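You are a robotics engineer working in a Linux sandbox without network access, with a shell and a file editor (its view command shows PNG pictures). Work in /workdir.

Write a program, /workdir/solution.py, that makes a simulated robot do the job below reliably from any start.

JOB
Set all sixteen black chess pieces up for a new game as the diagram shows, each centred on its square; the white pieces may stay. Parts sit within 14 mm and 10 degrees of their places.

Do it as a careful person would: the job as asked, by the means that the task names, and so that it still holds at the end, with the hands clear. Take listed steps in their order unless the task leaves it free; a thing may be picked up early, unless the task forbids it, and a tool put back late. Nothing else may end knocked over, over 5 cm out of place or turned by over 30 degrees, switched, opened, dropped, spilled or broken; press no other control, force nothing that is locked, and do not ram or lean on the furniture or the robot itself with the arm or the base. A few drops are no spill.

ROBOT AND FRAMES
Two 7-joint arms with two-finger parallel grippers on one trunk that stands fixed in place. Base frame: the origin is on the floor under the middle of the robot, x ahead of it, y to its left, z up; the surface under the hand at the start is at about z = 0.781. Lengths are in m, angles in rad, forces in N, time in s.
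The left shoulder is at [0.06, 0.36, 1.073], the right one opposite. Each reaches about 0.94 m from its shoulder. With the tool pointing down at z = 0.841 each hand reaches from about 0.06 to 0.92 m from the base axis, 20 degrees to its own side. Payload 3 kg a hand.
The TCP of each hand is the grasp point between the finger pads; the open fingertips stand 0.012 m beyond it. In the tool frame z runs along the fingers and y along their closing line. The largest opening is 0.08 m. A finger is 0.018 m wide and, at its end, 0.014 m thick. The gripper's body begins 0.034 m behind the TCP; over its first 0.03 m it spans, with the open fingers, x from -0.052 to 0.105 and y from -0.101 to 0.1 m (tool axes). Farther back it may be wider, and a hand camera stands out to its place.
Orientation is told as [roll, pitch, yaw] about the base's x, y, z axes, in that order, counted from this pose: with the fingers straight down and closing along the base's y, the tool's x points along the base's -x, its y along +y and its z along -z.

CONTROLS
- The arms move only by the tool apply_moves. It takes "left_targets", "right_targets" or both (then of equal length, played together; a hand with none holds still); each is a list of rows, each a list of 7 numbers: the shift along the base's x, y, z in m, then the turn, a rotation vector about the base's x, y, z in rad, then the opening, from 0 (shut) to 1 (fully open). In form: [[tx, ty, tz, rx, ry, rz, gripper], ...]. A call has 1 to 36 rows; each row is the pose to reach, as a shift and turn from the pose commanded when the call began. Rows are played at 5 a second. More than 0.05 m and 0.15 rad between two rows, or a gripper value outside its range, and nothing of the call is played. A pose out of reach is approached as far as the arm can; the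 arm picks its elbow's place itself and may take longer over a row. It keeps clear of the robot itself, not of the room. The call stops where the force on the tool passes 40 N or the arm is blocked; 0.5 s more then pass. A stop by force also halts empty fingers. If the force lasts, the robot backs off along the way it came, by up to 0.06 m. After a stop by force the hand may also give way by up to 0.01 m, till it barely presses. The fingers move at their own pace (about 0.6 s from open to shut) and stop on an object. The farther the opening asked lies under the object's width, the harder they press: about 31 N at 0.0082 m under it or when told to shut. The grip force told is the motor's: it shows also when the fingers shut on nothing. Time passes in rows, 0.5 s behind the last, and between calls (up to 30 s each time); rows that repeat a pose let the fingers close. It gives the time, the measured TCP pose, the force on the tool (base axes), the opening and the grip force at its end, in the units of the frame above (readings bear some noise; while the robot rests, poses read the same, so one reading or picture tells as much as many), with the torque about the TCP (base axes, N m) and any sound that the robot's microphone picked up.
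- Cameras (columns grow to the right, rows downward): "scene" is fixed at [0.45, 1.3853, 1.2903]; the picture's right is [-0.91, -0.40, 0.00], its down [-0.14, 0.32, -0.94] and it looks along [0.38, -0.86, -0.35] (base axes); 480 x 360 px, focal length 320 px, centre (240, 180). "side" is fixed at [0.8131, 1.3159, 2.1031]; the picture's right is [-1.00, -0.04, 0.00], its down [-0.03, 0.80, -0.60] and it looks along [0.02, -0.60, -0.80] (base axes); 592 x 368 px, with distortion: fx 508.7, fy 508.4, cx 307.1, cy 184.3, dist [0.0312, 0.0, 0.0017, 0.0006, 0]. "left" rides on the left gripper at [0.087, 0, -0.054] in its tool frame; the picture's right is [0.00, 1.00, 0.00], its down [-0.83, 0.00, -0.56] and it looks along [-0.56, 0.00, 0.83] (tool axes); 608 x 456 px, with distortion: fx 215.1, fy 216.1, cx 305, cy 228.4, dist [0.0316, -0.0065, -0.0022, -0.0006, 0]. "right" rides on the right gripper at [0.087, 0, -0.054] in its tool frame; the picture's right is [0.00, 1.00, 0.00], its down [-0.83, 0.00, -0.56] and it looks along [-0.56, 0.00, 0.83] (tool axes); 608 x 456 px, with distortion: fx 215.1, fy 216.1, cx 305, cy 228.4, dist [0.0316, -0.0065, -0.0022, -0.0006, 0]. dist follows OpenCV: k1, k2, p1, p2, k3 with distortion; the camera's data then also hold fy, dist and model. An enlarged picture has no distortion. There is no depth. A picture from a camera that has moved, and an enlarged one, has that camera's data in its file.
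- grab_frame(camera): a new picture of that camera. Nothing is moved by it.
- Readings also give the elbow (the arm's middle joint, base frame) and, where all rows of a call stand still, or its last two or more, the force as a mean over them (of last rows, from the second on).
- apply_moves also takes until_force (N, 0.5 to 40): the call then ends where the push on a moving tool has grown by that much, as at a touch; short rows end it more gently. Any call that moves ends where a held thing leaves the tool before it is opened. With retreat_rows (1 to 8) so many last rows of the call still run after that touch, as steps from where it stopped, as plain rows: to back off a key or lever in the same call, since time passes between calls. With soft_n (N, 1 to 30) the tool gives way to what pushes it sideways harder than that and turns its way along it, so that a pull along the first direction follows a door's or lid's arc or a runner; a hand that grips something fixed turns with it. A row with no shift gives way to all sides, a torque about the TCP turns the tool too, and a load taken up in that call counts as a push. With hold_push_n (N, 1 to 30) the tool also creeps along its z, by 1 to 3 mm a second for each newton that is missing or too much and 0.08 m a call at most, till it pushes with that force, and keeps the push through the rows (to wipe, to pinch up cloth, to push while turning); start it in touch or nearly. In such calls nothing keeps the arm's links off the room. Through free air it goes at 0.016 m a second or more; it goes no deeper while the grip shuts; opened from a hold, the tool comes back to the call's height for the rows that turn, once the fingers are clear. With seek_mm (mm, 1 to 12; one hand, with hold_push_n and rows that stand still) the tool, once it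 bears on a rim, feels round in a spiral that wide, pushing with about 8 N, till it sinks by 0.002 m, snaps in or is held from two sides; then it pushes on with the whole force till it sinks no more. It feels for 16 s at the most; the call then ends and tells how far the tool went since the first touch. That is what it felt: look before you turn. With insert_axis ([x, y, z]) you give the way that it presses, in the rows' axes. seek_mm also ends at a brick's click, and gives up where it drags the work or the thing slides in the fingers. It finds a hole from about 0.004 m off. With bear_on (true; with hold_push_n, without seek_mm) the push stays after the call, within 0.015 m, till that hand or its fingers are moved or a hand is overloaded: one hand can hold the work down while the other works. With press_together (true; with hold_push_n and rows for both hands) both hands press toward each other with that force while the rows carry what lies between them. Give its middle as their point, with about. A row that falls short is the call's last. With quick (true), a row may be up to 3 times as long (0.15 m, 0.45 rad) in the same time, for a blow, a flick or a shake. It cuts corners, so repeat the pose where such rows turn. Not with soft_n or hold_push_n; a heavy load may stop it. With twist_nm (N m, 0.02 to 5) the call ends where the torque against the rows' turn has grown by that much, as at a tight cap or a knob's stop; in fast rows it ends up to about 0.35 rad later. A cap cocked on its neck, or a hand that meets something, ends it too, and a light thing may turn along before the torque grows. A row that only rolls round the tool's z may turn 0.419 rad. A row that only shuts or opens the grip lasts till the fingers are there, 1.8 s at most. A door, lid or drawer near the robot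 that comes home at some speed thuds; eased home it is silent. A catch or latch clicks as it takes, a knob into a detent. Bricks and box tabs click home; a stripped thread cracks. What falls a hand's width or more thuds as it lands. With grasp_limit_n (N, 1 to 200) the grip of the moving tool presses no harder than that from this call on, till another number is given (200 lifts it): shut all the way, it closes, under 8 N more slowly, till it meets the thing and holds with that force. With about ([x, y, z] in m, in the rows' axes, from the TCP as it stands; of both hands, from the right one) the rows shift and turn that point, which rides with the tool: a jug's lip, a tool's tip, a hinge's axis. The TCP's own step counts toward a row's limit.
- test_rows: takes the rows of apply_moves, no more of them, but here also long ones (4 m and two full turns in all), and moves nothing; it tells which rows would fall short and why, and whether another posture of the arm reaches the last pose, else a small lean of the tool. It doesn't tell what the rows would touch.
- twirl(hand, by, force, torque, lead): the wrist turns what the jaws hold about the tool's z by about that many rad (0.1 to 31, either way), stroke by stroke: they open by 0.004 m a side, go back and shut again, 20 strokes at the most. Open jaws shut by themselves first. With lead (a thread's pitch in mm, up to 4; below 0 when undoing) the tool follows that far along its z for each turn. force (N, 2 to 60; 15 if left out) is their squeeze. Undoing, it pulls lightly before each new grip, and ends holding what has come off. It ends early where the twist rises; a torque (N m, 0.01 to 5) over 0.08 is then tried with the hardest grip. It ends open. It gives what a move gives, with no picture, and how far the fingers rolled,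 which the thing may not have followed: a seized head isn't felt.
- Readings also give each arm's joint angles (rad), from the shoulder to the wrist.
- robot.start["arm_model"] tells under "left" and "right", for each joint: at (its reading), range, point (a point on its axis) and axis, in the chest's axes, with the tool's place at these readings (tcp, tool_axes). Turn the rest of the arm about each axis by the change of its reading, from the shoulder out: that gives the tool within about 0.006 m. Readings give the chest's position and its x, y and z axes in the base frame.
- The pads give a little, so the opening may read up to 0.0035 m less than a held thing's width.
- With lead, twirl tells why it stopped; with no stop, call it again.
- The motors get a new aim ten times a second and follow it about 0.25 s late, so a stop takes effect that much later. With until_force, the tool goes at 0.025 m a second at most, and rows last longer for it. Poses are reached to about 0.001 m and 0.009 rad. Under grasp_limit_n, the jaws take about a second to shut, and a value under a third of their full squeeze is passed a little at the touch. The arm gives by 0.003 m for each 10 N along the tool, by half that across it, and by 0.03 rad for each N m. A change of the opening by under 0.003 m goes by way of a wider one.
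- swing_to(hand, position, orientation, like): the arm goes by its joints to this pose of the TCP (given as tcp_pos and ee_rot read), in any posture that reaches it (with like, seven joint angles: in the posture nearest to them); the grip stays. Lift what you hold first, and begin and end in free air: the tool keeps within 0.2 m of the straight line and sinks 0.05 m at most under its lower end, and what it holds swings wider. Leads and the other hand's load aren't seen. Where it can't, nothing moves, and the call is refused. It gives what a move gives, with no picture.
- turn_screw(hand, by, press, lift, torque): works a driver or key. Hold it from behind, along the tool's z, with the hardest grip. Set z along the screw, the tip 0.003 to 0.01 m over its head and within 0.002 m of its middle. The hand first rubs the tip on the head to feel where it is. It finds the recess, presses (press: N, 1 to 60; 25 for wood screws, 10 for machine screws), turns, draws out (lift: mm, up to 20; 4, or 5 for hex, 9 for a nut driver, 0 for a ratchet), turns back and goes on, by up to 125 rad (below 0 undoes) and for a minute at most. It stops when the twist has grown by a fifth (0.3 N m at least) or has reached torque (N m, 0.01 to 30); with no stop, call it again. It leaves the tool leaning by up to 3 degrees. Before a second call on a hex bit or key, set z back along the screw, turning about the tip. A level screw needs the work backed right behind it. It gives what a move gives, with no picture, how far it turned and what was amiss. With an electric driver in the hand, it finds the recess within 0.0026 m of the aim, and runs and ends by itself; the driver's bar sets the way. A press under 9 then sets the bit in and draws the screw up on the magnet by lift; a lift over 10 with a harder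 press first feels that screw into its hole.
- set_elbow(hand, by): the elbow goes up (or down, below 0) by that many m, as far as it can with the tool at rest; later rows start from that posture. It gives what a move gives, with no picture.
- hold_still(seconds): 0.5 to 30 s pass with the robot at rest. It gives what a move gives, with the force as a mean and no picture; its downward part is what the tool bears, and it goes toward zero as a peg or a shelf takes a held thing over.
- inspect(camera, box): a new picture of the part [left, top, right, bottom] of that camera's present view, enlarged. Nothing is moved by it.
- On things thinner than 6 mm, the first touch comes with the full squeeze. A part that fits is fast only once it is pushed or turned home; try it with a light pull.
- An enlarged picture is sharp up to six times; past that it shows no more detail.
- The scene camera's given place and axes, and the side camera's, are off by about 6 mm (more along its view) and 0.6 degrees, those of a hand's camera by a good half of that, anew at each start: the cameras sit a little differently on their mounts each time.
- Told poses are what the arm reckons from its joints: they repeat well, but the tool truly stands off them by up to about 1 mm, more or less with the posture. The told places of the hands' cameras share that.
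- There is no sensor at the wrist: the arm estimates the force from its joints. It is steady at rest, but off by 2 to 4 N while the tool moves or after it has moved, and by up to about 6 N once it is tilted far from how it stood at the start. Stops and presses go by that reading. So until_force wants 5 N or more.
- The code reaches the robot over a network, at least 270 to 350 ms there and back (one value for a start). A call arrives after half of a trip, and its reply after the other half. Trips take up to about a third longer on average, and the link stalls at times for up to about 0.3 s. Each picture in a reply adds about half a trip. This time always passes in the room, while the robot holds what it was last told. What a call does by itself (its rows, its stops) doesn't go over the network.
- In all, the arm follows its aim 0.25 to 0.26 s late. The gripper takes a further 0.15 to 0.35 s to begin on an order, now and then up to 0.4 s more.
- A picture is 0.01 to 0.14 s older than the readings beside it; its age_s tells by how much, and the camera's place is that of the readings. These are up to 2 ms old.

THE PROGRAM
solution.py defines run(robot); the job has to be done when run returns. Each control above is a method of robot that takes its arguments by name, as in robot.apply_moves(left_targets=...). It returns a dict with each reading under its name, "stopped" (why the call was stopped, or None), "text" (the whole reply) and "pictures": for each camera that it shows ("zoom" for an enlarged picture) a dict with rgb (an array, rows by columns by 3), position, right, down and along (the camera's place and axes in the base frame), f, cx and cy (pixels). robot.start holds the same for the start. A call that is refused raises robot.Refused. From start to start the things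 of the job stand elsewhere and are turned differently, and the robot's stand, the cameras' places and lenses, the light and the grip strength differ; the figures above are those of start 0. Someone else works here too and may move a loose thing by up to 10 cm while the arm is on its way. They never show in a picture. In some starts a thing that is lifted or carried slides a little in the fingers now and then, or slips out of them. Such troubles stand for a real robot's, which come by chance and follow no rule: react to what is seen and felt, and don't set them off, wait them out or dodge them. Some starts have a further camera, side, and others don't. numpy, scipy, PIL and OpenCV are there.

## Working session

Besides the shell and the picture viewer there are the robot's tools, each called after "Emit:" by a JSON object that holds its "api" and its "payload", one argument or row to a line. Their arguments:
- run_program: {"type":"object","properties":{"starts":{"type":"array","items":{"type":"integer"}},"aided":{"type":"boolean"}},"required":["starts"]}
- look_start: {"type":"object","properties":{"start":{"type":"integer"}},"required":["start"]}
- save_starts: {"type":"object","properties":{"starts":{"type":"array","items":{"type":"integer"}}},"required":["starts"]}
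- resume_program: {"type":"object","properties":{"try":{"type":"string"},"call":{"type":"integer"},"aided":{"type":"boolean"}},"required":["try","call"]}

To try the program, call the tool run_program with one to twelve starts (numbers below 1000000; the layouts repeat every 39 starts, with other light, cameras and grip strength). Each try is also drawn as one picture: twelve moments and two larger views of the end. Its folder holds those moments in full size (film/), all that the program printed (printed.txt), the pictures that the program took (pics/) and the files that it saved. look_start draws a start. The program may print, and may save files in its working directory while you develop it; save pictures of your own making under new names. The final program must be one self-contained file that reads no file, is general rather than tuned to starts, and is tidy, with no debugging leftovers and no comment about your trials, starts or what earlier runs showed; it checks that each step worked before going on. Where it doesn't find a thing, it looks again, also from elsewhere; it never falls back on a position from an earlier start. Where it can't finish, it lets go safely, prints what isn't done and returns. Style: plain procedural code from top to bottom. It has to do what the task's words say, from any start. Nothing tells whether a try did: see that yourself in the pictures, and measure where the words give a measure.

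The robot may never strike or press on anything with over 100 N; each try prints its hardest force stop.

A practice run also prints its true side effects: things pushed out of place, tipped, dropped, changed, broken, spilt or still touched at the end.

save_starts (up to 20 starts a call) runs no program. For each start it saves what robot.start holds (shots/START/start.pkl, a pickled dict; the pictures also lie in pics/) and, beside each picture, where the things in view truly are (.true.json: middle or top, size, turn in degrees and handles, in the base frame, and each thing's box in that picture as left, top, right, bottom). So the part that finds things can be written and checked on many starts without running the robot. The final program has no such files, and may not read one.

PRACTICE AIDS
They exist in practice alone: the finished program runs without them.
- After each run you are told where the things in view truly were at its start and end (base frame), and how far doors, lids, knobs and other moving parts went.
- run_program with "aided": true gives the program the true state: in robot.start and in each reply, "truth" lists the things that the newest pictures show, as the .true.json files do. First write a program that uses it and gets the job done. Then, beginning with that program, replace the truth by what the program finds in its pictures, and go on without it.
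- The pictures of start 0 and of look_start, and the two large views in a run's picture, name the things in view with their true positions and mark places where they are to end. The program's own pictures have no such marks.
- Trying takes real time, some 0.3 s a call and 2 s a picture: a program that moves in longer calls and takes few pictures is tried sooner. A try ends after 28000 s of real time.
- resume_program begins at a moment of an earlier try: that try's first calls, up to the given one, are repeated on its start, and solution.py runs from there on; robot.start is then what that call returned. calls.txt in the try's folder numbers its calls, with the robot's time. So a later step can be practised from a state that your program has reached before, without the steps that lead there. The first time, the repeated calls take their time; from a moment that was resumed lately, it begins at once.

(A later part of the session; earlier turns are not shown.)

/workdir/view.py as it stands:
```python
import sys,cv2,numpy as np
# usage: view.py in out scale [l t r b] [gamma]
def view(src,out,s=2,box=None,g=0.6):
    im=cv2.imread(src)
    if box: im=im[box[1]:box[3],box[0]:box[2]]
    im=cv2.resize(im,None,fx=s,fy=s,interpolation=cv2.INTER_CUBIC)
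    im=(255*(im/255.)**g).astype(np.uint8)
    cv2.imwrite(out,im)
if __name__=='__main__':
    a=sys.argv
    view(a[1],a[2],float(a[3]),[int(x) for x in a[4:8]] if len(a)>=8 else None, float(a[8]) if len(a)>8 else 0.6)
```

View /workdir/v/a.png

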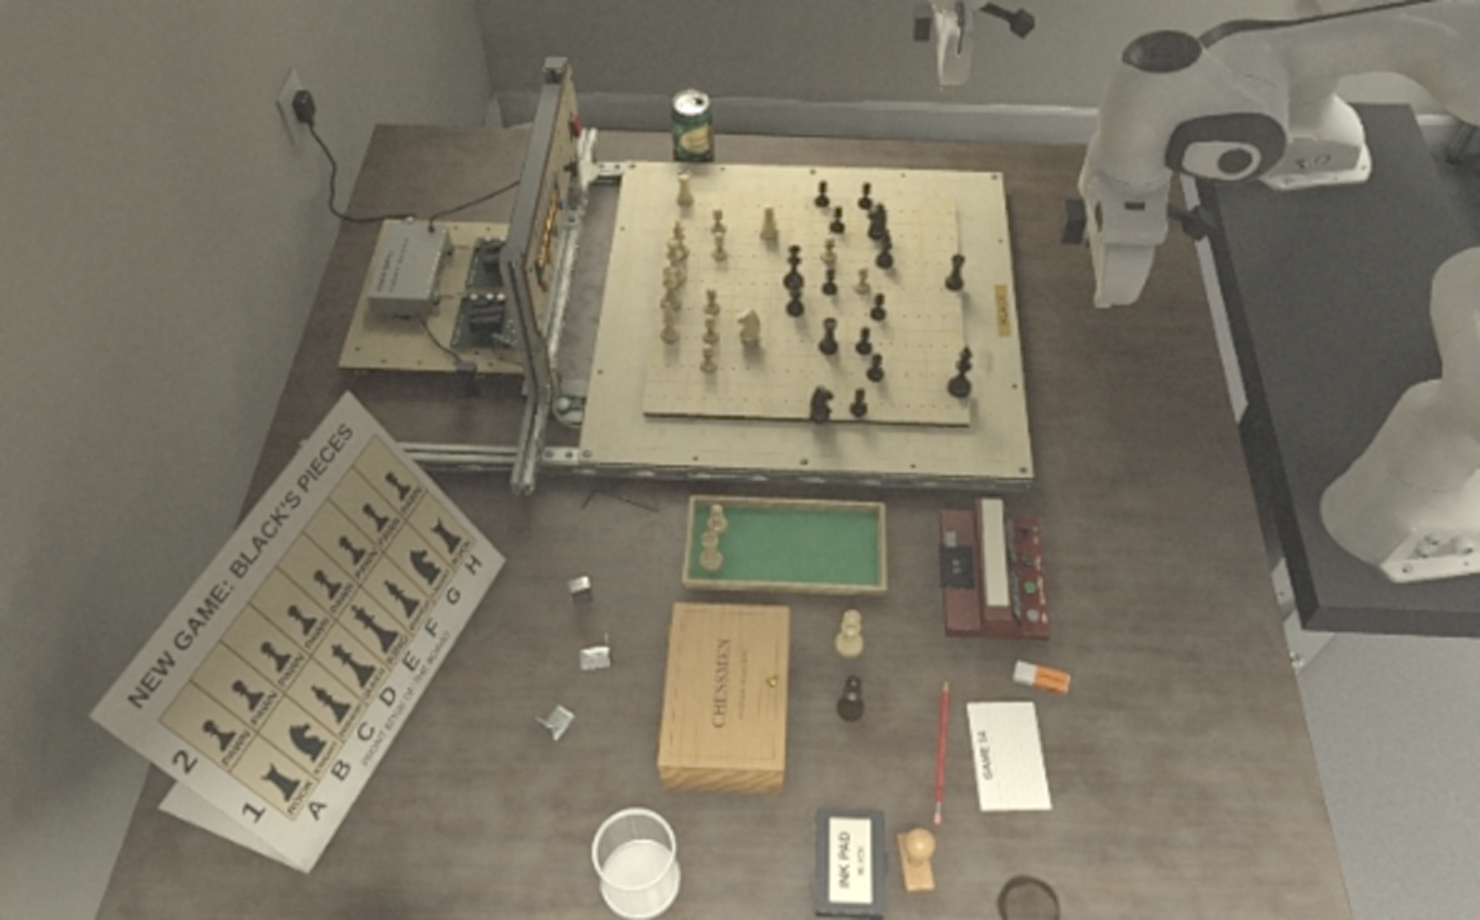

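View /workdir/v/b.png

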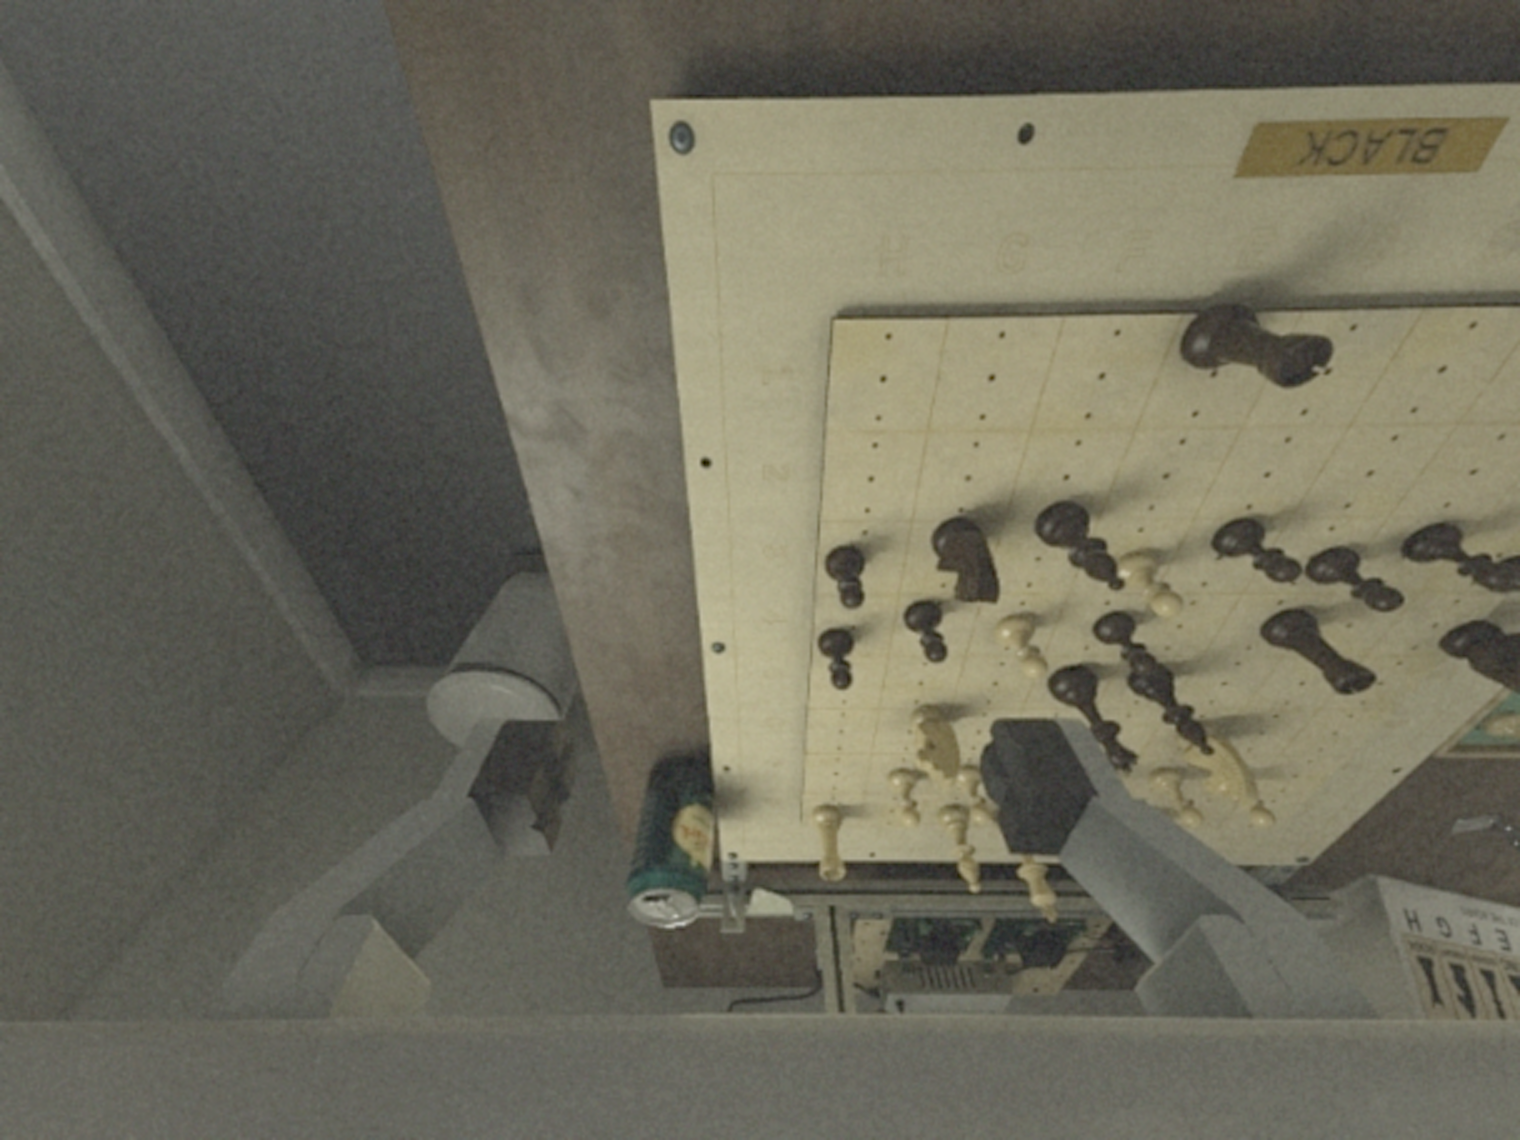

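View /workdir/v/c.png

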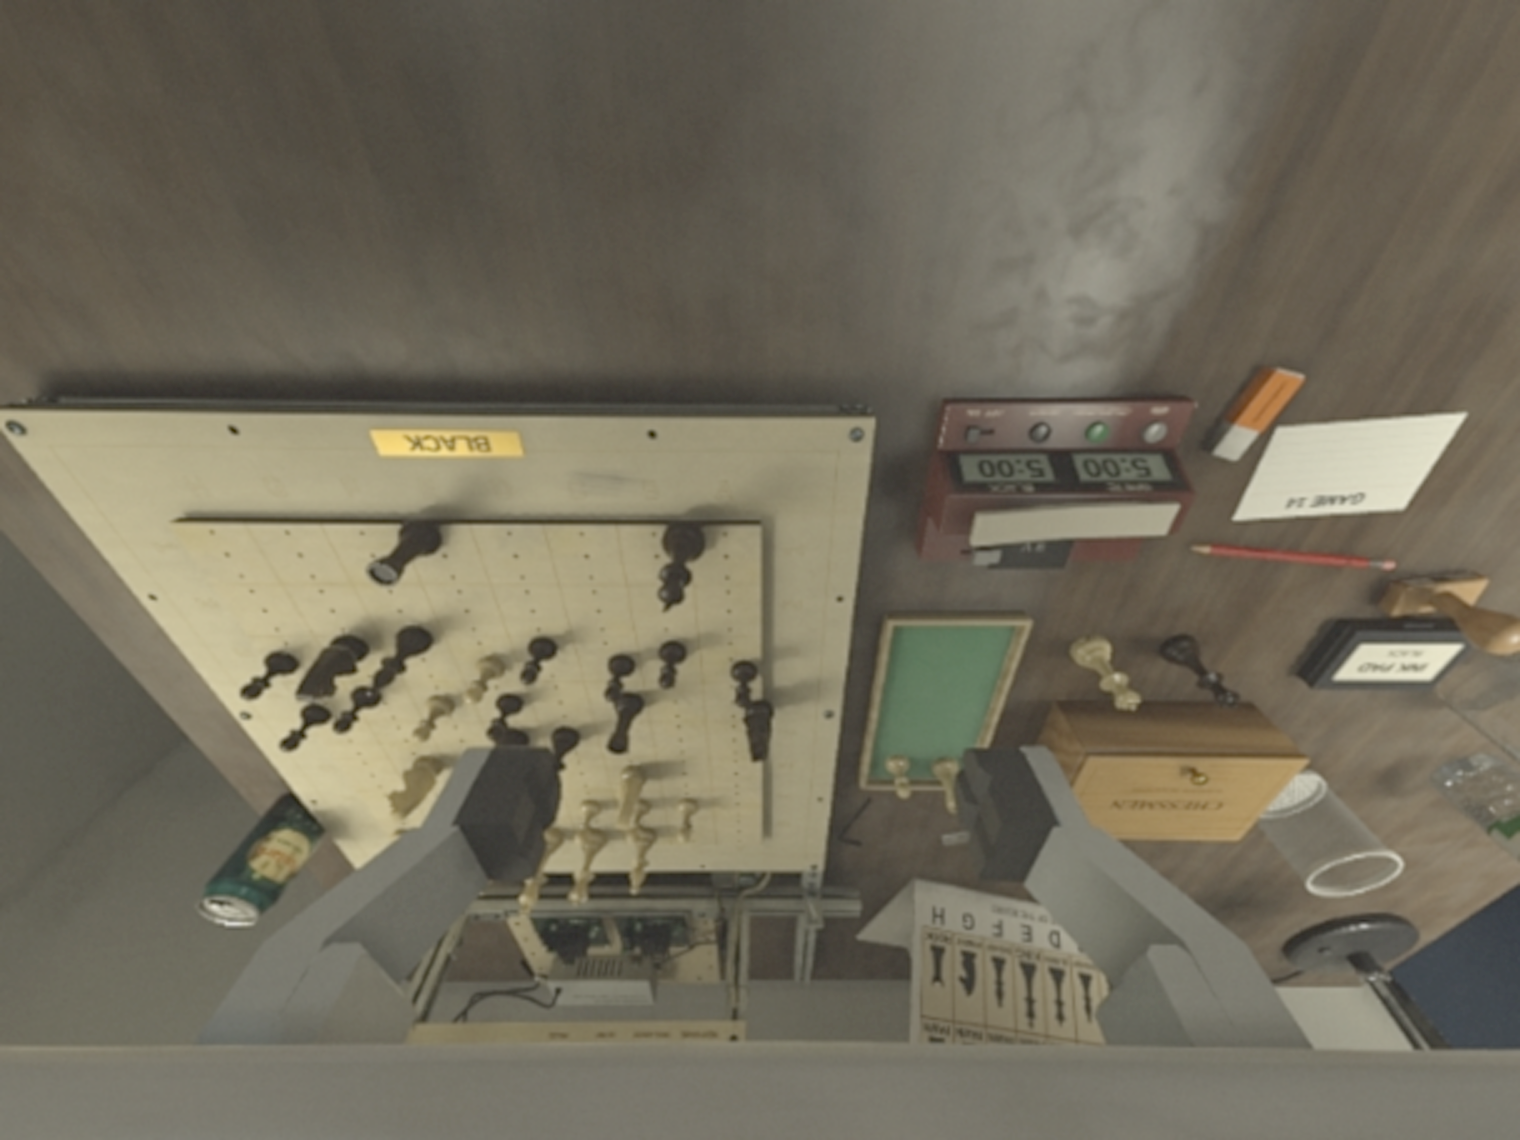

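View /workdir/v/d.png

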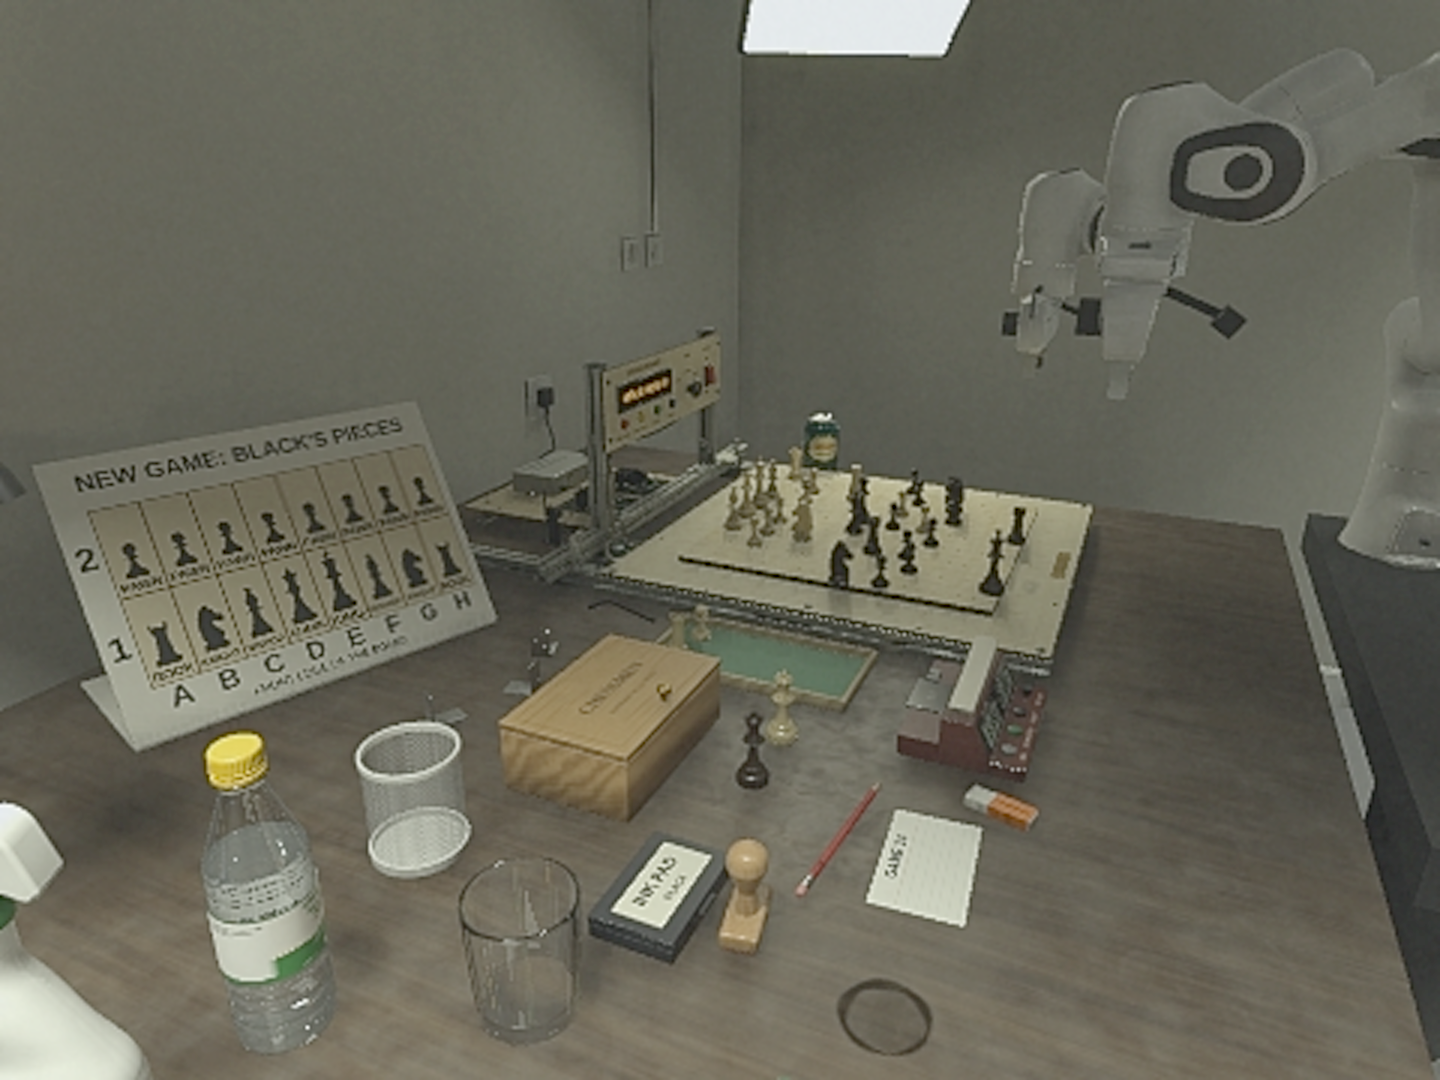

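```bash
cd /workdir; cat > tr.py <<'E'
import json,glob,pickle,numpy as np
def truth(s):
    T={}
    for f in glob.glob(f'shots/{s}/pics/*.true.json'):
        for t in json.load(open(f))['things']:
            T[(t['name'],tuple(t['centre']))]=t
    return list(T.values())
def load(s): return pickle.load(open(f'shots/{s}/start.pkl','rb'))
if __name__=='__main__':
  for s in range(20):
    T=truth(s); d=load(s)
    print(s,len(T),list(d['pictures']),d['left_tcp_pos'],d['right_tcp_pos'],d['chest position'])
    print('   ',' | '.join(f"{t['name'][6:8]} {t['centre'][0]:.3f},{t['centre'][1]:.3f}"+(f" z{t['foot_top_z'][0]}" if t['foot_top_z'][0]!=T[0]['foot_top_z'][0] or t is T[0] else '')+(f" tilt{t['tilt']}" if t['tilt'] else '')+(f" y{t['yaw']:.0f}" if 'kni' in t['name'] else '') for t in T))
E
python3 tr.py
```

```text
0 16 ['scene', 'right', 'left', 'side'] [0.4794, 0.2672, 1.0874] [0.6209, -0.1964, 1.0134] [0.0001, 0.0, 1.073]
    ro 0.772,0.142 z0.791 | kn 0.780,0.263 y-155 | bi 0.819,0.074 | qu 0.823,0.021 | ki 0.595,0.208 | bi 0.692,-0.027 | kn 0.704,-0.085 y-8 | ro 0.593,0.013 | pa 0.730,0.251 | pa 0.708,0.189 | pa 0.723,0.142 | pa 0.703,0.078 | pa 0.771,0.032 | pa 0.785,-0.150 | pa 0.761,-0.095 | pa 0.720,-0.150
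1 16 ['scene', 'right', 'left', 'side'] [0.5781, 0.2248, 1.0985] [0.5326, -0.1885, 1.0535] [-0.0, 0.0, 1.0731]
    ro 0.799,0.089 z0.791 | kn 0.791,0.163 y-23 | bi 0.839,0.026 | qu 0.839,-0.025 | ki 0.593,0.133 | bi 0.671,-0.058 | kn 0.702,-0.120 y-26 | ro 0.584,-0.049 tilt1 | pa 0.692,0.262 z0.771 tilt99 | pa 0.687,0.167 | pa 0.705,0.089 | pa 0.713,0.041 | pa 0.783,-0.035 | pa 0.750,-0.197 | pa 0.775,-0.134 | pa 0.703,-0.187
2 16 ['scene', 'right', 'left', 'side'] [0.4844, 0.1772, 1.0993] [0.5354, -0.212, 1.0402] [-0.0, -0.0001, 1.0731]
    ro 0.775,0.077 z0.791 | kn 0.763,0.186 y-83 | bi 0.832,0.038 | qu 0.831,-0.024 | ki 0.619,0.125 | bi 0.655,-0.100 | kn 0.722,-0.143 y-14 | ro 0.533,-0.037 z0.771 tilt95 | pa 0.696,0.193 | pa 0.733,0.133 | pa 0.696,0.066 | pa 0.749,0.027 | pa 0.771,-0.035 | pa 0.766,-0.193 | pa 0.774,-0.143 | pa 0.701,-0.196
3 16 ['scene', 'right', 'left', 'side'] [0.5897, 0.1981, 1.1002] [0.6114, -0.2521, 1.0234] [0.0002, -0.0, 1.0729]
    ro 0.777,0.082 z0.791 | kn 0.784,0.197 y-87 | bi 0.828,0.006 | qu 0.844,-0.047 | ki 0.614,0.133 | bi 0.678,-0.064 | kn 0.705,-0.148 y-24 | ro 0.543,0.000 z0.775 tilt94 | pa 0.715,0.192 | pa 0.687,0.139 | pa 0.698,0.091 | pa 0.697,0.023 | pa 0.784,-0.007 | pa 0.765,-0.210 | pa 0.790,-0.139 | pa 0.703,-0.264 z0.771 tilt99
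4 16 ['scene', 'right', 'left', 'side'] [0.5675, 0.3443, 1.0985] [0.534, -0.2107, 1.075] [-0.0001, 0.0001, 1.0728]
    ro 0.805,0.213 z0.791 | kn 0.800,0.284 y107 | bi 0.813,0.124 | qu 0.859,0.042 | ki 0.520,0.208 z0.765 tilt97 | bi 0.685,0.029 | kn 0.701,-0.042 y-1 | ro 0.642,0.100 | pa 0.735,0.357 z0.773 tilt99 | pa 0.692,0.250 | pa 0.719,0.175 | pa 0.719,0.127 | pa 0.779,0.070 | pa 0.788,-0.110 | pa 0.753,-0.043 | pa 0.706,-0.101
5 16 ['scene', 'right', 'left', 'side'] [0.5187, 0.3277, 1.0543] [0.5044, -0.1557, 1.0838] [0.0, 0.0001, 1.073]
    ro 0.776,0.202 z0.791 | kn 0.803,0.276 y-148 | bi 0.842,0.132 | qu 0.836,0.079 | ki 0.616,0.264 | bi 0.654,0.020 | kn 0.724,-0.018 y-10 | ro 0.591,0.066 | pa 0.705,0.361 z0.771 tilt99 | pa 0.714,0.255 | pa 0.717,0.183 | pa 0.713,0.139 | pa 0.772,0.091 | pa 0.807,-0.157 z0.773 tilt99 | pa 0.779,-0.030 | pa 0.732,-0.093
6 16 ['scene', 'right', 'left', 'side'] [0.6062, 0.3361, 1.1022] [0.6652, -0.197, 1.0547] [-0.0001, 0.0001, 1.0731]
    ro 0.778,0.172 z0.791 | kn 0.789,0.262 y-107 | bi 0.843,0.117 | qu 0.839,0.058 | ki 0.611,0.221 | bi 0.661,0.033 | kn 0.694,-0.042 y-163 | ro 0.544,0.043 z0.774 tilt95 | pa 0.697,0.312 | pa 0.724,0.258 | pa 0.715,0.185 | pa 0.714,0.127 | pa 0.780,0.093 | pa 0.792,-0.162 z0.771 tilt99 | pa 0.751,-0.041 | pa 0.693,-0.107
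7 16 ['scene', 'right', 'left', 'side'] [0.5471, 0.2375, 1.0893] [0.6, -0.2397, 1.0279] [-0.0, 0.0001, 1.0729]
    ro 0.781,0.079 z0.791 | kn 0.795,0.181 y97 | bi 0.832,0.038 | qu 0.821,-0.013 | ki 0.630,0.134 | bi 0.661,-0.079 | kn 0.720,-0.123 y-145 | ro 0.631,-0.018 | pa 0.740,0.181 | pa 0.701,0.135 | pa 0.725,0.089 | pa 0.687,0.026 | pa 0.768,-0.031 | pa 0.808,-0.254 z0.771 tilt99 | pa 0.797,-0.134 | pa 0.748,-0.265 z0.771 tilt99
8 16 ['scene', 'right', 'left', 'side'] [0.5856, 0.2993, 1.032] [0.529, -0.2577, 1.0222] [0.0001, 0.0001, 1.073]
    ro 0.833,0.159 z0.791 | kn 0.853,0.241 y-81 | bi 0.893,0.059 | qu 0.880,0.000 | ki 0.682,0.215 | bi 0.719,-0.042 | kn 0.768,-0.099 y20 | ro 0.650,-0.001 | pa 0.776,0.248 | pa 0.758,0.185 | pa 0.737,0.112 | pa 0.791,0.094 | pa 0.828,0.028 | pa 0.838,-0.151 | pa 0.819,-0.085 | pa 0.739,-0.161
9 16 ['scene', 'right', 'left', 'side'] [0.5448, 0.3312, 1.0149] [0.4911, -0.1852, 1.0934] [0.0001, 0.0001, 1.073]
    ro 0.784,0.152 z0.791 | kn 0.786,0.249 y129 | bi 0.808,0.091 | qu 0.839,0.039 | ki 0.630,0.154 | bi 0.651,-0.041 | kn 0.713,-0.068 y-16 | ro 0.597,0.036 | pa 0.728,0.244 | pa 0.725,0.173 | pa 0.700,0.123 | pa 0.732,0.073 | pa 0.788,0.043 | pa 0.764,-0.146 | pa 0.780,-0.079 | pa 0.692,-0.121
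10 16 ['scene', 'right', 'left', 'side'] [0.5992, 0.2282, 1.0579] [0.5303, -0.2296, 1.0991] [-0.0001, -0.0001, 1.0731]
    ro 0.770,0.009 z0.791 | kn 0.781,0.125 y16 | bi 0.825,-0.009 | qu 0.845,-0.070 | ki 0.643,0.054 | bi 0.646,-0.135 | kn 0.720,-0.169 y-10 | ro 0.634,-0.075 | pa 0.724,0.148 | pa 0.704,0.098 | pa 0.710,0.033 | pa 0.713,-0.028 | pa 0.795,-0.067 | pa 0.796,-0.247 | pa 0.775,-0.200 | pa 0.740,-0.250
11 16 ['scene', 'right', 'left', 'side'] [0.5187, 0.2766, 1.0414] [0.6394, -0.1934, 1.0507] [-0.0001, 0.0001, 1.073]
    ro 0.767,0.190 z0.791 | kn 0.773,0.289 y-84 | bi 0.817,0.137 | qu 0.859,0.088 | ki 0.593,0.250 | bi 0.665,0.000 | kn 0.720,-0.039 y-21 | ro 0.633,0.072 | pa 0.711,0.300 | pa 0.737,0.237 | pa 0.705,0.171 | pa 0.726,0.124 | pa 0.798,0.068 | pa 0.794,-0.091 | pa 0.790,-0.035 | pa 0.688,-0.087
12 16 ['scene', 'right', 'left', 'side'] [0.5413, 0.172, 1.056] [0.5717, -0.3049, 1.0623] [0.0002, 0.0001, 1.0731]
    ro 0.772,0.050 z0.791 | kn 0.780,0.209 y108 | bi 0.824,0.043 | qu 0.835,-0.058 | ki 0.594,0.136 | bi 0.648,-0.101 | kn 0.719,-0.153 y-11 | ro 0.603,-0.033 | pa 0.730,0.200 | pa 0.705,0.144 | pa 0.704,0.090 | pa 0.688,0.032 | pa 0.782,-0.014 | pa 0.777,-0.195 | pa 0.794,-0.147 | pa 0.698,-0.200
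13 16 ['scene', 'right', 'left', 'side'] [0.6084, 0.1676, 1.0955] [0.6055, -0.3128, 1.1055] [0.0002, -0.0, 1.0731]
    ro 0.768,0.060 z0.791 | kn 0.786,0.284 z0.779 tilt92 y33 | bi 0.818,0.032 | qu 0.838,-0.029 | ki 0.641,0.125 | bi 0.677,-0.074 | kn 0.701,-0.133 y-19 | ro 0.613,-0.055 | pa 0.708,0.177 | pa 0.723,0.128 | pa 0.699,0.083 | pa 0.705,0.034 | pa 0.783,-0.026 | pa 0.785,-0.206 | pa 0.766,-0.151 | pa 0.719,-0.189
14 16 ['scene', 'right', 'left', 'side'] [0.544, 0.2221, 1.1108] [0.523, -0.2217, 1.0756] [0.0, -0.0002, 1.073]
    ro 0.789,0.086 z0.791 | kn 0.773,0.189 y-84 | bi 0.834,0.029 | qu 0.829,-0.035 | ki 0.638,0.128 | bi 0.632,-0.084 | kn 0.701,-0.119 y-24 | ro 0.542,-0.001 z0.775 tilt94 | pa 0.703,0.195 | pa 0.736,0.136 | pa 0.712,0.091 | pa 0.744,0.022 | pa 0.773,-0.039 | pa 0.773,-0.195 | pa 0.801,-0.140 | pa 0.718,-0.185
15 16 ['scene', 'right', 'left', 'side'] [0.4519, 0.253, 1.049] [0.5727, -0.1771, 1.0467] [-0.0, 0.0, 1.0731]
    ro 0.777,0.108 z0.791 | kn 0.799,0.227 y-17 | bi 0.830,0.088 | qu 0.840,0.026 | ki 0.631,0.172 | bi 0.653,-0.062 | kn 0.727,-0.082 y-15 | ro 0.587,0.011 | pa 0.719,0.239 | pa 0.696,0.174 | pa 0.713,0.118 | pa 0.725,0.072 | pa 0.774,0.036 | pa 0.787,-0.143 | pa 0.785,-0.086 | pa 0.723,-0.150
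16 16 ['scene', 'right', 'left', 'side'] [0.6191, 0.2337, 1.1018] [0.4569, -0.239, 1.0521] [0.0, -0.0, 1.0727]
    ro 0.769,0.093 z0.791 | kn 0.806,0.193 y44 | bi 0.819,0.054 | qu 0.826,-0.016 | ki 0.598,0.164 | bi 0.650,-0.078 | kn 0.709,-0.122 y-11 | ro 0.591,-0.032 | pa 0.749,0.176 | pa 0.699,0.124 | pa 0.724,0.078 | pa 0.703,0.032 | pa 0.776,-0.015 | pa 0.765,-0.197 | pa 0.783,-0.133 | pa 0.687,-0.174
17 16 ['scene', 'right', 'left', 'side'] [0.493, 0.2342, 1.0409] [0.4966, -0.1562, 1.0196] [0.0001, 0.0, 1.073]
    ro 0.778,0.144 z0.791 | kn 0.798,0.226 y-122 | bi 0.832,0.088 | qu 0.835,0.034 | ki 0.519,0.168 z0.769 tilt97 | bi 0.648,-0.062 | kn 0.727,-0.080 y-14 | ro 0.592,0.053 | pa 0.693,0.259 | pa 0.718,0.177 | pa 0.725,0.125 | pa 0.715,0.079 | pa 0.780,0.035 | pa 0.760,-0.216 z0.773 tilt99 | pa 0.792,-0.105 | pa 0.721,-0.144
18 16 ['scene', 'right', 'left', 'side'] [0.596, 0.1737, 1.0234] [0.4949, -0.3338, 1.0554] [0.0001, -0.0, 1.073]
    ro 0.781,0.015 z0.791 | kn 0.770,0.142 y-86 | bi 0.828,-0.034 | qu 0.830,-0.094 | ki 0.594,0.059 | bi 0.681,-0.132 | kn 0.717,-0.182 y-9 | ro 0.539,-0.073 z0.775 tilt94 | pa 0.710,0.144 | pa 0.703,0.090 | pa 0.722,0.030 | pa 0.711,-0.025 | pa 0.783,-0.071 | pa 0.792,-0.252 | pa 0.790,-0.184 | pa 0.701,-0.251
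19 16 ['scene', 'right', 'left', 'side'] [0.5412, 0.268, 1.0733] [0.5286, -0.2221, 1.1153] [-0.0002, -0.0001, 1.0732]
    ro 0.774,0.087 z0.791 | kn 0.780,0.159 y171 | bi 0.824,0.059 | qu 0.831,-0.034 | ki 0.600,0.102 | bi 0.671,-0.053 | kn 0.727,-0.138 y-175 | ro 0.617,-0.036 | pa 0.727,0.199 | pa 0.702,0.134 | pa 0.725,0.091 | pa 0.716,0.028 | pa 0.771,-0.006 | pa 0.802,-0.212 | pa 0.805,-0.132 | pa 0.695,-0.207
```

```bash
cd /workdir; python3 -c "
import cv2,numpy as np,os
for k,rng in enumerate([range(0,9),range(9,20)]):
  ims=[]
  for s in rng:
    f=f'shots/{s}/pics/000_scene.png'
    im=cv2.imread(f); print(s,im.shape, cv2.imread(f'shots/{s}/pics/000_left.png').shape)
    im=cv2.resize(im,(560,420)); im=(255*(im/255.)**0.65).astype(np.uint8)
    cv2.putText(im,str(s),(5,25),0,0.9,(0,255,255),2); ims.append(im)
  while len(ims)%3: ims.append(ims[0]*0)
  cv2.imwrite(f'v/m{k}.png',np.vstack([np.hstack(ims[i:i+3]) for i in range(0,len(ims),3)]))
"
```

```text
0 (360, 480, 3) (456, 608, 3)
1 (360, 480, 3) (456, 608, 3)
2 (360, 480, 3) (456, 608, 3)
3 (360, 480, 3) (456, 608, 3)
4 (360, 480, 3) (456, 608, 3)
5 (360, 480, 3) (456, 608, 3)
6 (360, 480, 3) (456, 608, 3)
7 (360, 480, 3) (456, 608, 3)
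8 (360, 480, 3) (456, 608, 3)
9 (360, 480, 3) (456, 608, 3)
10 (360, 480, 3) (456, 608, 3)
11 (360, 480, 3) (456, 608, 3)
12 (360, 480, 3) (456, 608, 3)
13 (360, 480, 3) (456, 608, 3)
14 (360, 480, 3) (456, 608, 3)
15 (360, 480, 3) (456, 608, 3)
16 (360, 480, 3) (456, 608, 3)
17 (360, 480, 3) (456, 608, 3)
18 (360, 480, 3) (456, 608, 3)
19 (360, 480, 3) (456, 608, 3)
```

View /workdir/v/m0.png

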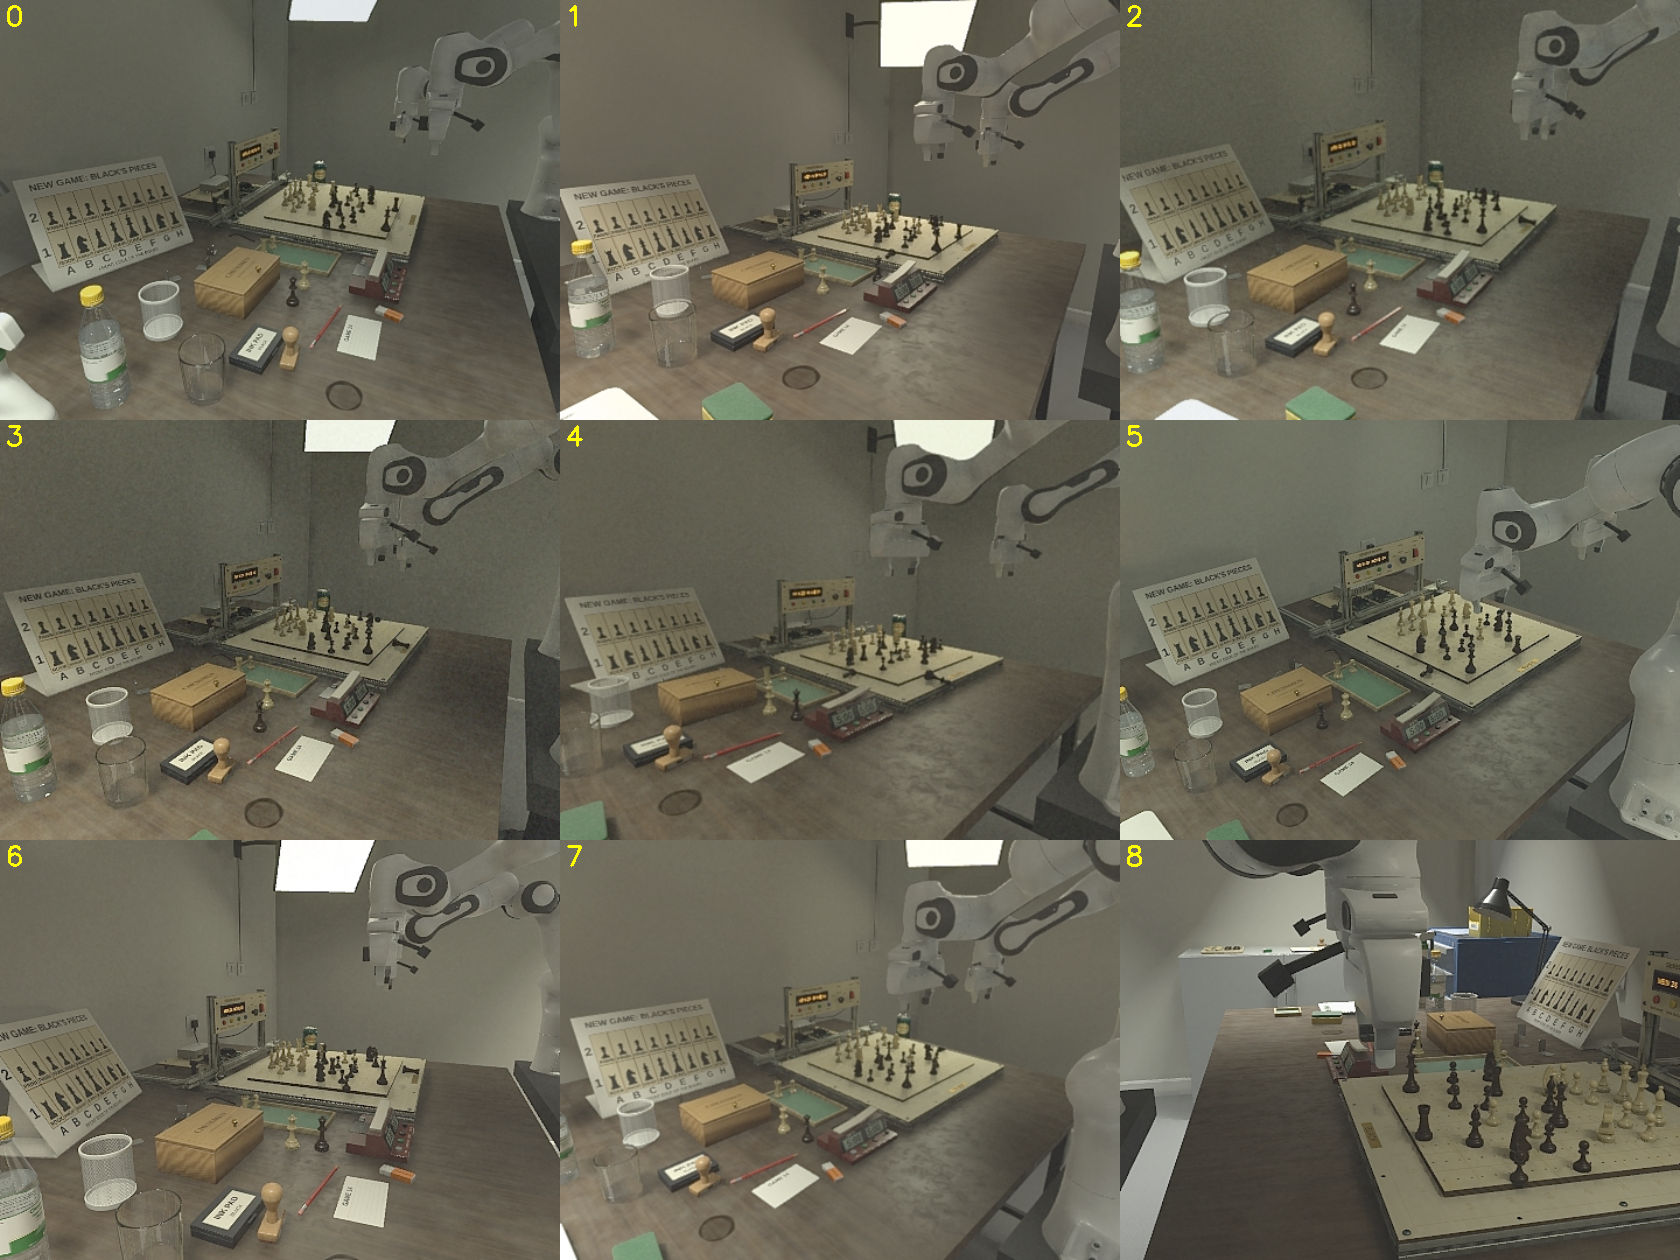

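Emit:
{"api": "save_starts", "payload": {
  "starts": [20,21,22,23,24,25,26,27,28,29,30,31,32,33,34,35,36,37,38,39]
}}

```text
shots/20: start.pkl, pics/000_scene.true.json, pics/000_right.true.json, pics/000_left.true.json, pics/000_side.true.json
shots/21: start.pkl, pics/000_scene.true.json, pics/000_right.true.json, pics/000_left.true.json, pics/000_side.true.json
shots/22: start.pkl, pics/000_scene.true.json, pics/000_right.true.json, pics/000_left.true.json, pics/000_side.true.json
shots/23: start.pkl, pics/000_scene.true.json, pics/000_right.true.json, pics/000_left.true.json, pics/000_side.true.json
shots/24: start.pkl, pics/000_scene.true.json, pics/000_right.true.json, pics/000_left.true.json, pics/000_side.true.json
shots/25: start.pkl, pics/000_scene.true.json, pics/000_right.true.json, pics/000_left.true.json, pics/000_side.true.json
shots/26: start.pkl, pics/000_scene.true.json, pics/000_right.true.json, pics/000_left.true.json, pics/000_side.true.json
shots/27: start.pkl, pics/000_scene.true.json, pics/000_right.true.json, pics/000_left.true.json, pics/000_side.true.json
shots/28: start.pkl, pics/000_scene.true.json, pics/000_right.true.json, pics/000_left.true.json, pics/000_side.true.json
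shots/29: start.pkl, pics/000_scene.true.json, pics/000_right.true.json, pics/000_left.true.json, pics/000_side.true.json
shots/30: start.pkl, pics/000_scene.true.json, pics/000_right.true.json, pics/000_left.true.json, pics/000_side.true.json
shots/31: start.pkl, pics/000_scene.true.json, pics/000_right.true.json, pics/000_left.true.json, pics/000_side.true.json
shots/32: start.pkl, pics/000_scene.true.json, pics/000_right.true.json, pics/000_left.true.json, pics/000_side.true.json
shots/33: start.pkl, pics/000_scene.true.json, pics/000_right.true.json, pics/000_left.true.json, pics/000_side.true.json
shots/34: start.pkl, pics/000_scene.true.json, pics/000_right.true.json, pics/000_left.true.json, pics/000_side.true.json
shots/35: start.pkl, pics/000_scene.true.json, pics/000_right.true.json, pics/000_left.true.json, pics/000_side.true.json
shots/36: start.pkl, pics/000_scene.true.json, pics/000_right.true.json, pics/000_left.true.json, pics/000_side.true.json
shots/37: start.pkl, pics/000_scene.true.json, pics/000_right.true.json, pics/000_left.true.json, pics/000_side.true.json
shots/38: start.pkl, pics/000_scene.true.json, pics/000_right.true.json, pics/000_left.true.json, pics/000_side.true.json
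shots/39: start.pkl, pics/000_scene.true.json, pics/000_right.true.json, pics/000_left.true.json, pics/000_side.true.json
```

```bash
cd /workdir; python3 -c "
from tr import *
for s in range(40):
    T=truth(s); d=load(s)
    print(s,len(T),len(d['pictures']),' | '.join(f\"{t['name'][6:]} {t['centre']} sz{t['size']} yaw{t['yaw']} tilt{t['tilt']} {t['foot_top_z']}\" for t in T if t['tilt']>0 or abs(t['foot_top_z'][0]-0.791)>0.0015))
"; python3 view.py shots/3/pics/000_right.png v/b.png 2.5;python3 view.py shots/4/pics/000_left.png v/c.png 2.5
```

```text
0 16 4 
1 16 4 rook [0.584, -0.049, 0.818] sz[0.028, 0.028, 0.053] yaw135.0 tilt1 [0.791, 0.844] | pawn [0.692, 0.262, 0.791] sz[0.025, 0.025, 0.044] yaw169.0 tilt99 [0.771, 0.811]
2 16 4 rook [0.533, -0.037, 0.793] sz[0.028, 0.028, 0.053] yaw-86.0 tilt95 [0.771, 0.815]
3 16 4 rook [0.543, 0.0, 0.794] sz[0.028, 0.028, 0.053] yaw-92.0 tilt94 [0.775, 0.812] | pawn [0.703, -0.264, 0.791] sz[0.025, 0.025, 0.044] yaw8.0 tilt99 [0.771, 0.811]
4 16 4 king [0.52, 0.208, 0.793] sz[0.033, 0.033, 0.086] yaw-98.0 tilt97 [0.765, 0.822] | pawn [0.735, 0.357, 0.791] sz[0.025, 0.025, 0.044] yaw-179.0 tilt99 [0.773, 0.809]
5 16 4 pawn [0.705, 0.361, 0.791] sz[0.025, 0.025, 0.044] yaw174.0 tilt99 [0.771, 0.811] | pawn [0.807, -0.157, 0.791] sz[0.025, 0.025, 0.044] yaw-24.0 tilt99 [0.773, 0.809]
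6 16 4 rook [0.544, 0.043, 0.793] sz[0.028, 0.028, 0.053] yaw-109.0 tilt95 [0.774, 0.812] | pawn [0.792, -0.162, 0.791] sz[0.025, 0.025, 0.044] yaw-26.0 tilt99 [0.771, 0.811]
7 16 4 pawn [0.808, -0.254, 0.791] sz[0.025, 0.025, 0.044] yaw-153.0 tilt99 [0.771, 0.811] | pawn [0.748, -0.265, 0.791] sz[0.025, 0.025, 0.044] yaw-18.0 tilt99 [0.771, 0.811]
8 16 4 
9 16 4 
10 16 4 
11 16 4 
12 16 4 
13 16 4 knight [0.786, 0.284, 0.797] sz[0.032, 0.029, 0.059] yaw33.0 tilt92 [0.779, 0.815]
14 16 4 rook [0.542, -0.001, 0.794] sz[0.028, 0.028, 0.053] yaw-92.0 tilt94 [0.775, 0.812]
15 16 4 
16 16 4 
17 16 4 king [0.519, 0.168, 0.793] sz[0.033, 0.033, 0.086] yaw88.0 tilt97 [0.769, 0.818] | pawn [0.76, -0.216, 0.791] sz[0.025, 0.025, 0.044] yaw34.0 tilt99 [0.773, 0.809]
18 16 4 rook [0.539, -0.073, 0.794] sz[0.028, 0.028, 0.053] yaw68.0 tilt94 [0.775, 0.812]
19 16 4 
20 16 4 king [0.52, 0.062, 0.793] sz[0.033, 0.033, 0.086] yaw97.0 tilt97 [0.765, 0.822] | pawn [0.762, -0.362, 0.791] sz[0.025, 0.025, 0.044] yaw-147.0 tilt99 [0.773, 0.809]
21 16 4 rook [0.537, -0.035, 0.794] sz[0.028, 0.028, 0.053] yaw94.0 tilt95 [0.772, 0.815]
22 16 4 king [0.521, 0.197, 0.793] sz[0.033, 0.033, 0.086] yaw95.0 tilt97 [0.765, 0.822] | pawn [0.713, 0.312, 0.791] sz[0.025, 0.025, 0.044] yaw-165.0 tilt99 [0.771, 0.811] | pawn [0.722, -0.214, 0.791] sz[0.025, 0.025, 0.044] yaw7.0 tilt99 [0.771, 0.811]
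23 16 4 knight [0.791, 0.175, 0.792] sz[0.032, 0.029, 0.059] yaw-168.0 tilt99 [0.772, 0.812] | pawn [0.7, -0.364, 0.791] sz[0.025, 0.025, 0.044] yaw168.0 tilt99 [0.771, 0.811]
24 16 4 pawn [0.697, -0.161, 0.791] sz[0.025, 0.025, 0.044] yaw37.0 tilt99 [0.773, 0.809]
25 16 4 king [0.505, 0.105, 0.786] sz[0.033, 0.033, 0.086] yaw-129.0 tilt108 [0.751, 0.821] | rook [0.536, -0.022, 0.793] sz[0.028, 0.028, 0.053] yaw-114.0 tilt95 [0.774, 0.812] | pawn [0.753, -0.26, 0.791] sz[0.025, 0.025, 0.044] yaw166.0 tilt99 [0.771, 0.811]
26 16 4 king [0.519, 0.125, 0.793] sz[0.033, 0.033, 0.086] yaw-83.0 tilt97 [0.765, 0.822] | pawn [0.804, -0.18, 0.815] sz[0.025, 0.025, 0.044] yaw-128.0 tilt12 [0.79, 0.84]
27 16 4 
28 16 4 pawn [0.8, -0.181, 0.815] sz[0.025, 0.025, 0.044] yaw167.0 tilt12 [0.79, 0.84] | pawn [0.686, -0.262, 0.791] sz[0.025, 0.025, 0.044] yaw38.0 tilt99 [0.773, 0.809]
29 16 4 pawn [0.793, -0.189, 0.814] sz[0.025, 0.025, 0.044] yaw51.0 tilt9 [0.79, 0.839]
30 16 4 rook [0.531, -0.051, 0.793] sz[0.028, 0.028, 0.053] yaw-63.0 tilt96 [0.774, 0.812] | pawn [0.702, 0.267, 0.791] sz[0.025, 0.025, 0.044] yaw38.0 tilt99 [0.773, 0.809]
31 16 4 
32 16 4 rook [0.535, -0.007, 0.793] sz[0.028, 0.028, 0.053] yaw-65.0 tilt95 [0.774, 0.812]
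33 16 4 pawn [0.799, -0.259, 0.791] sz[0.025, 0.025, 0.044] yaw39.0 tilt99 [0.773, 0.809]
34 16 4 pawn [0.794, -0.186, 0.815] sz[0.025, 0.025, 0.044] yaw27.0 tilt10 [0.79, 0.839]
35 16 4 pawn [0.8, -0.193, 0.815] sz[0.025, 0.025, 0.044] yaw63.0 tilt14 [0.79, 0.84]
36 16 4 rook [0.529, -0.026, 0.793] sz[0.028, 0.028, 0.053] yaw90.0 tilt96 [0.774, 0.812]
37 16 4 king [0.524, 0.259, 0.793] sz[0.033, 0.033, 0.086] yaw-92.0 tilt97 [0.769, 0.818] | rook [0.532, 0.103, 0.793] sz[0.028, 0.028, 0.053] yaw96.0 tilt95 [0.771, 0.815]
38 16 4 
39 16 4 
```

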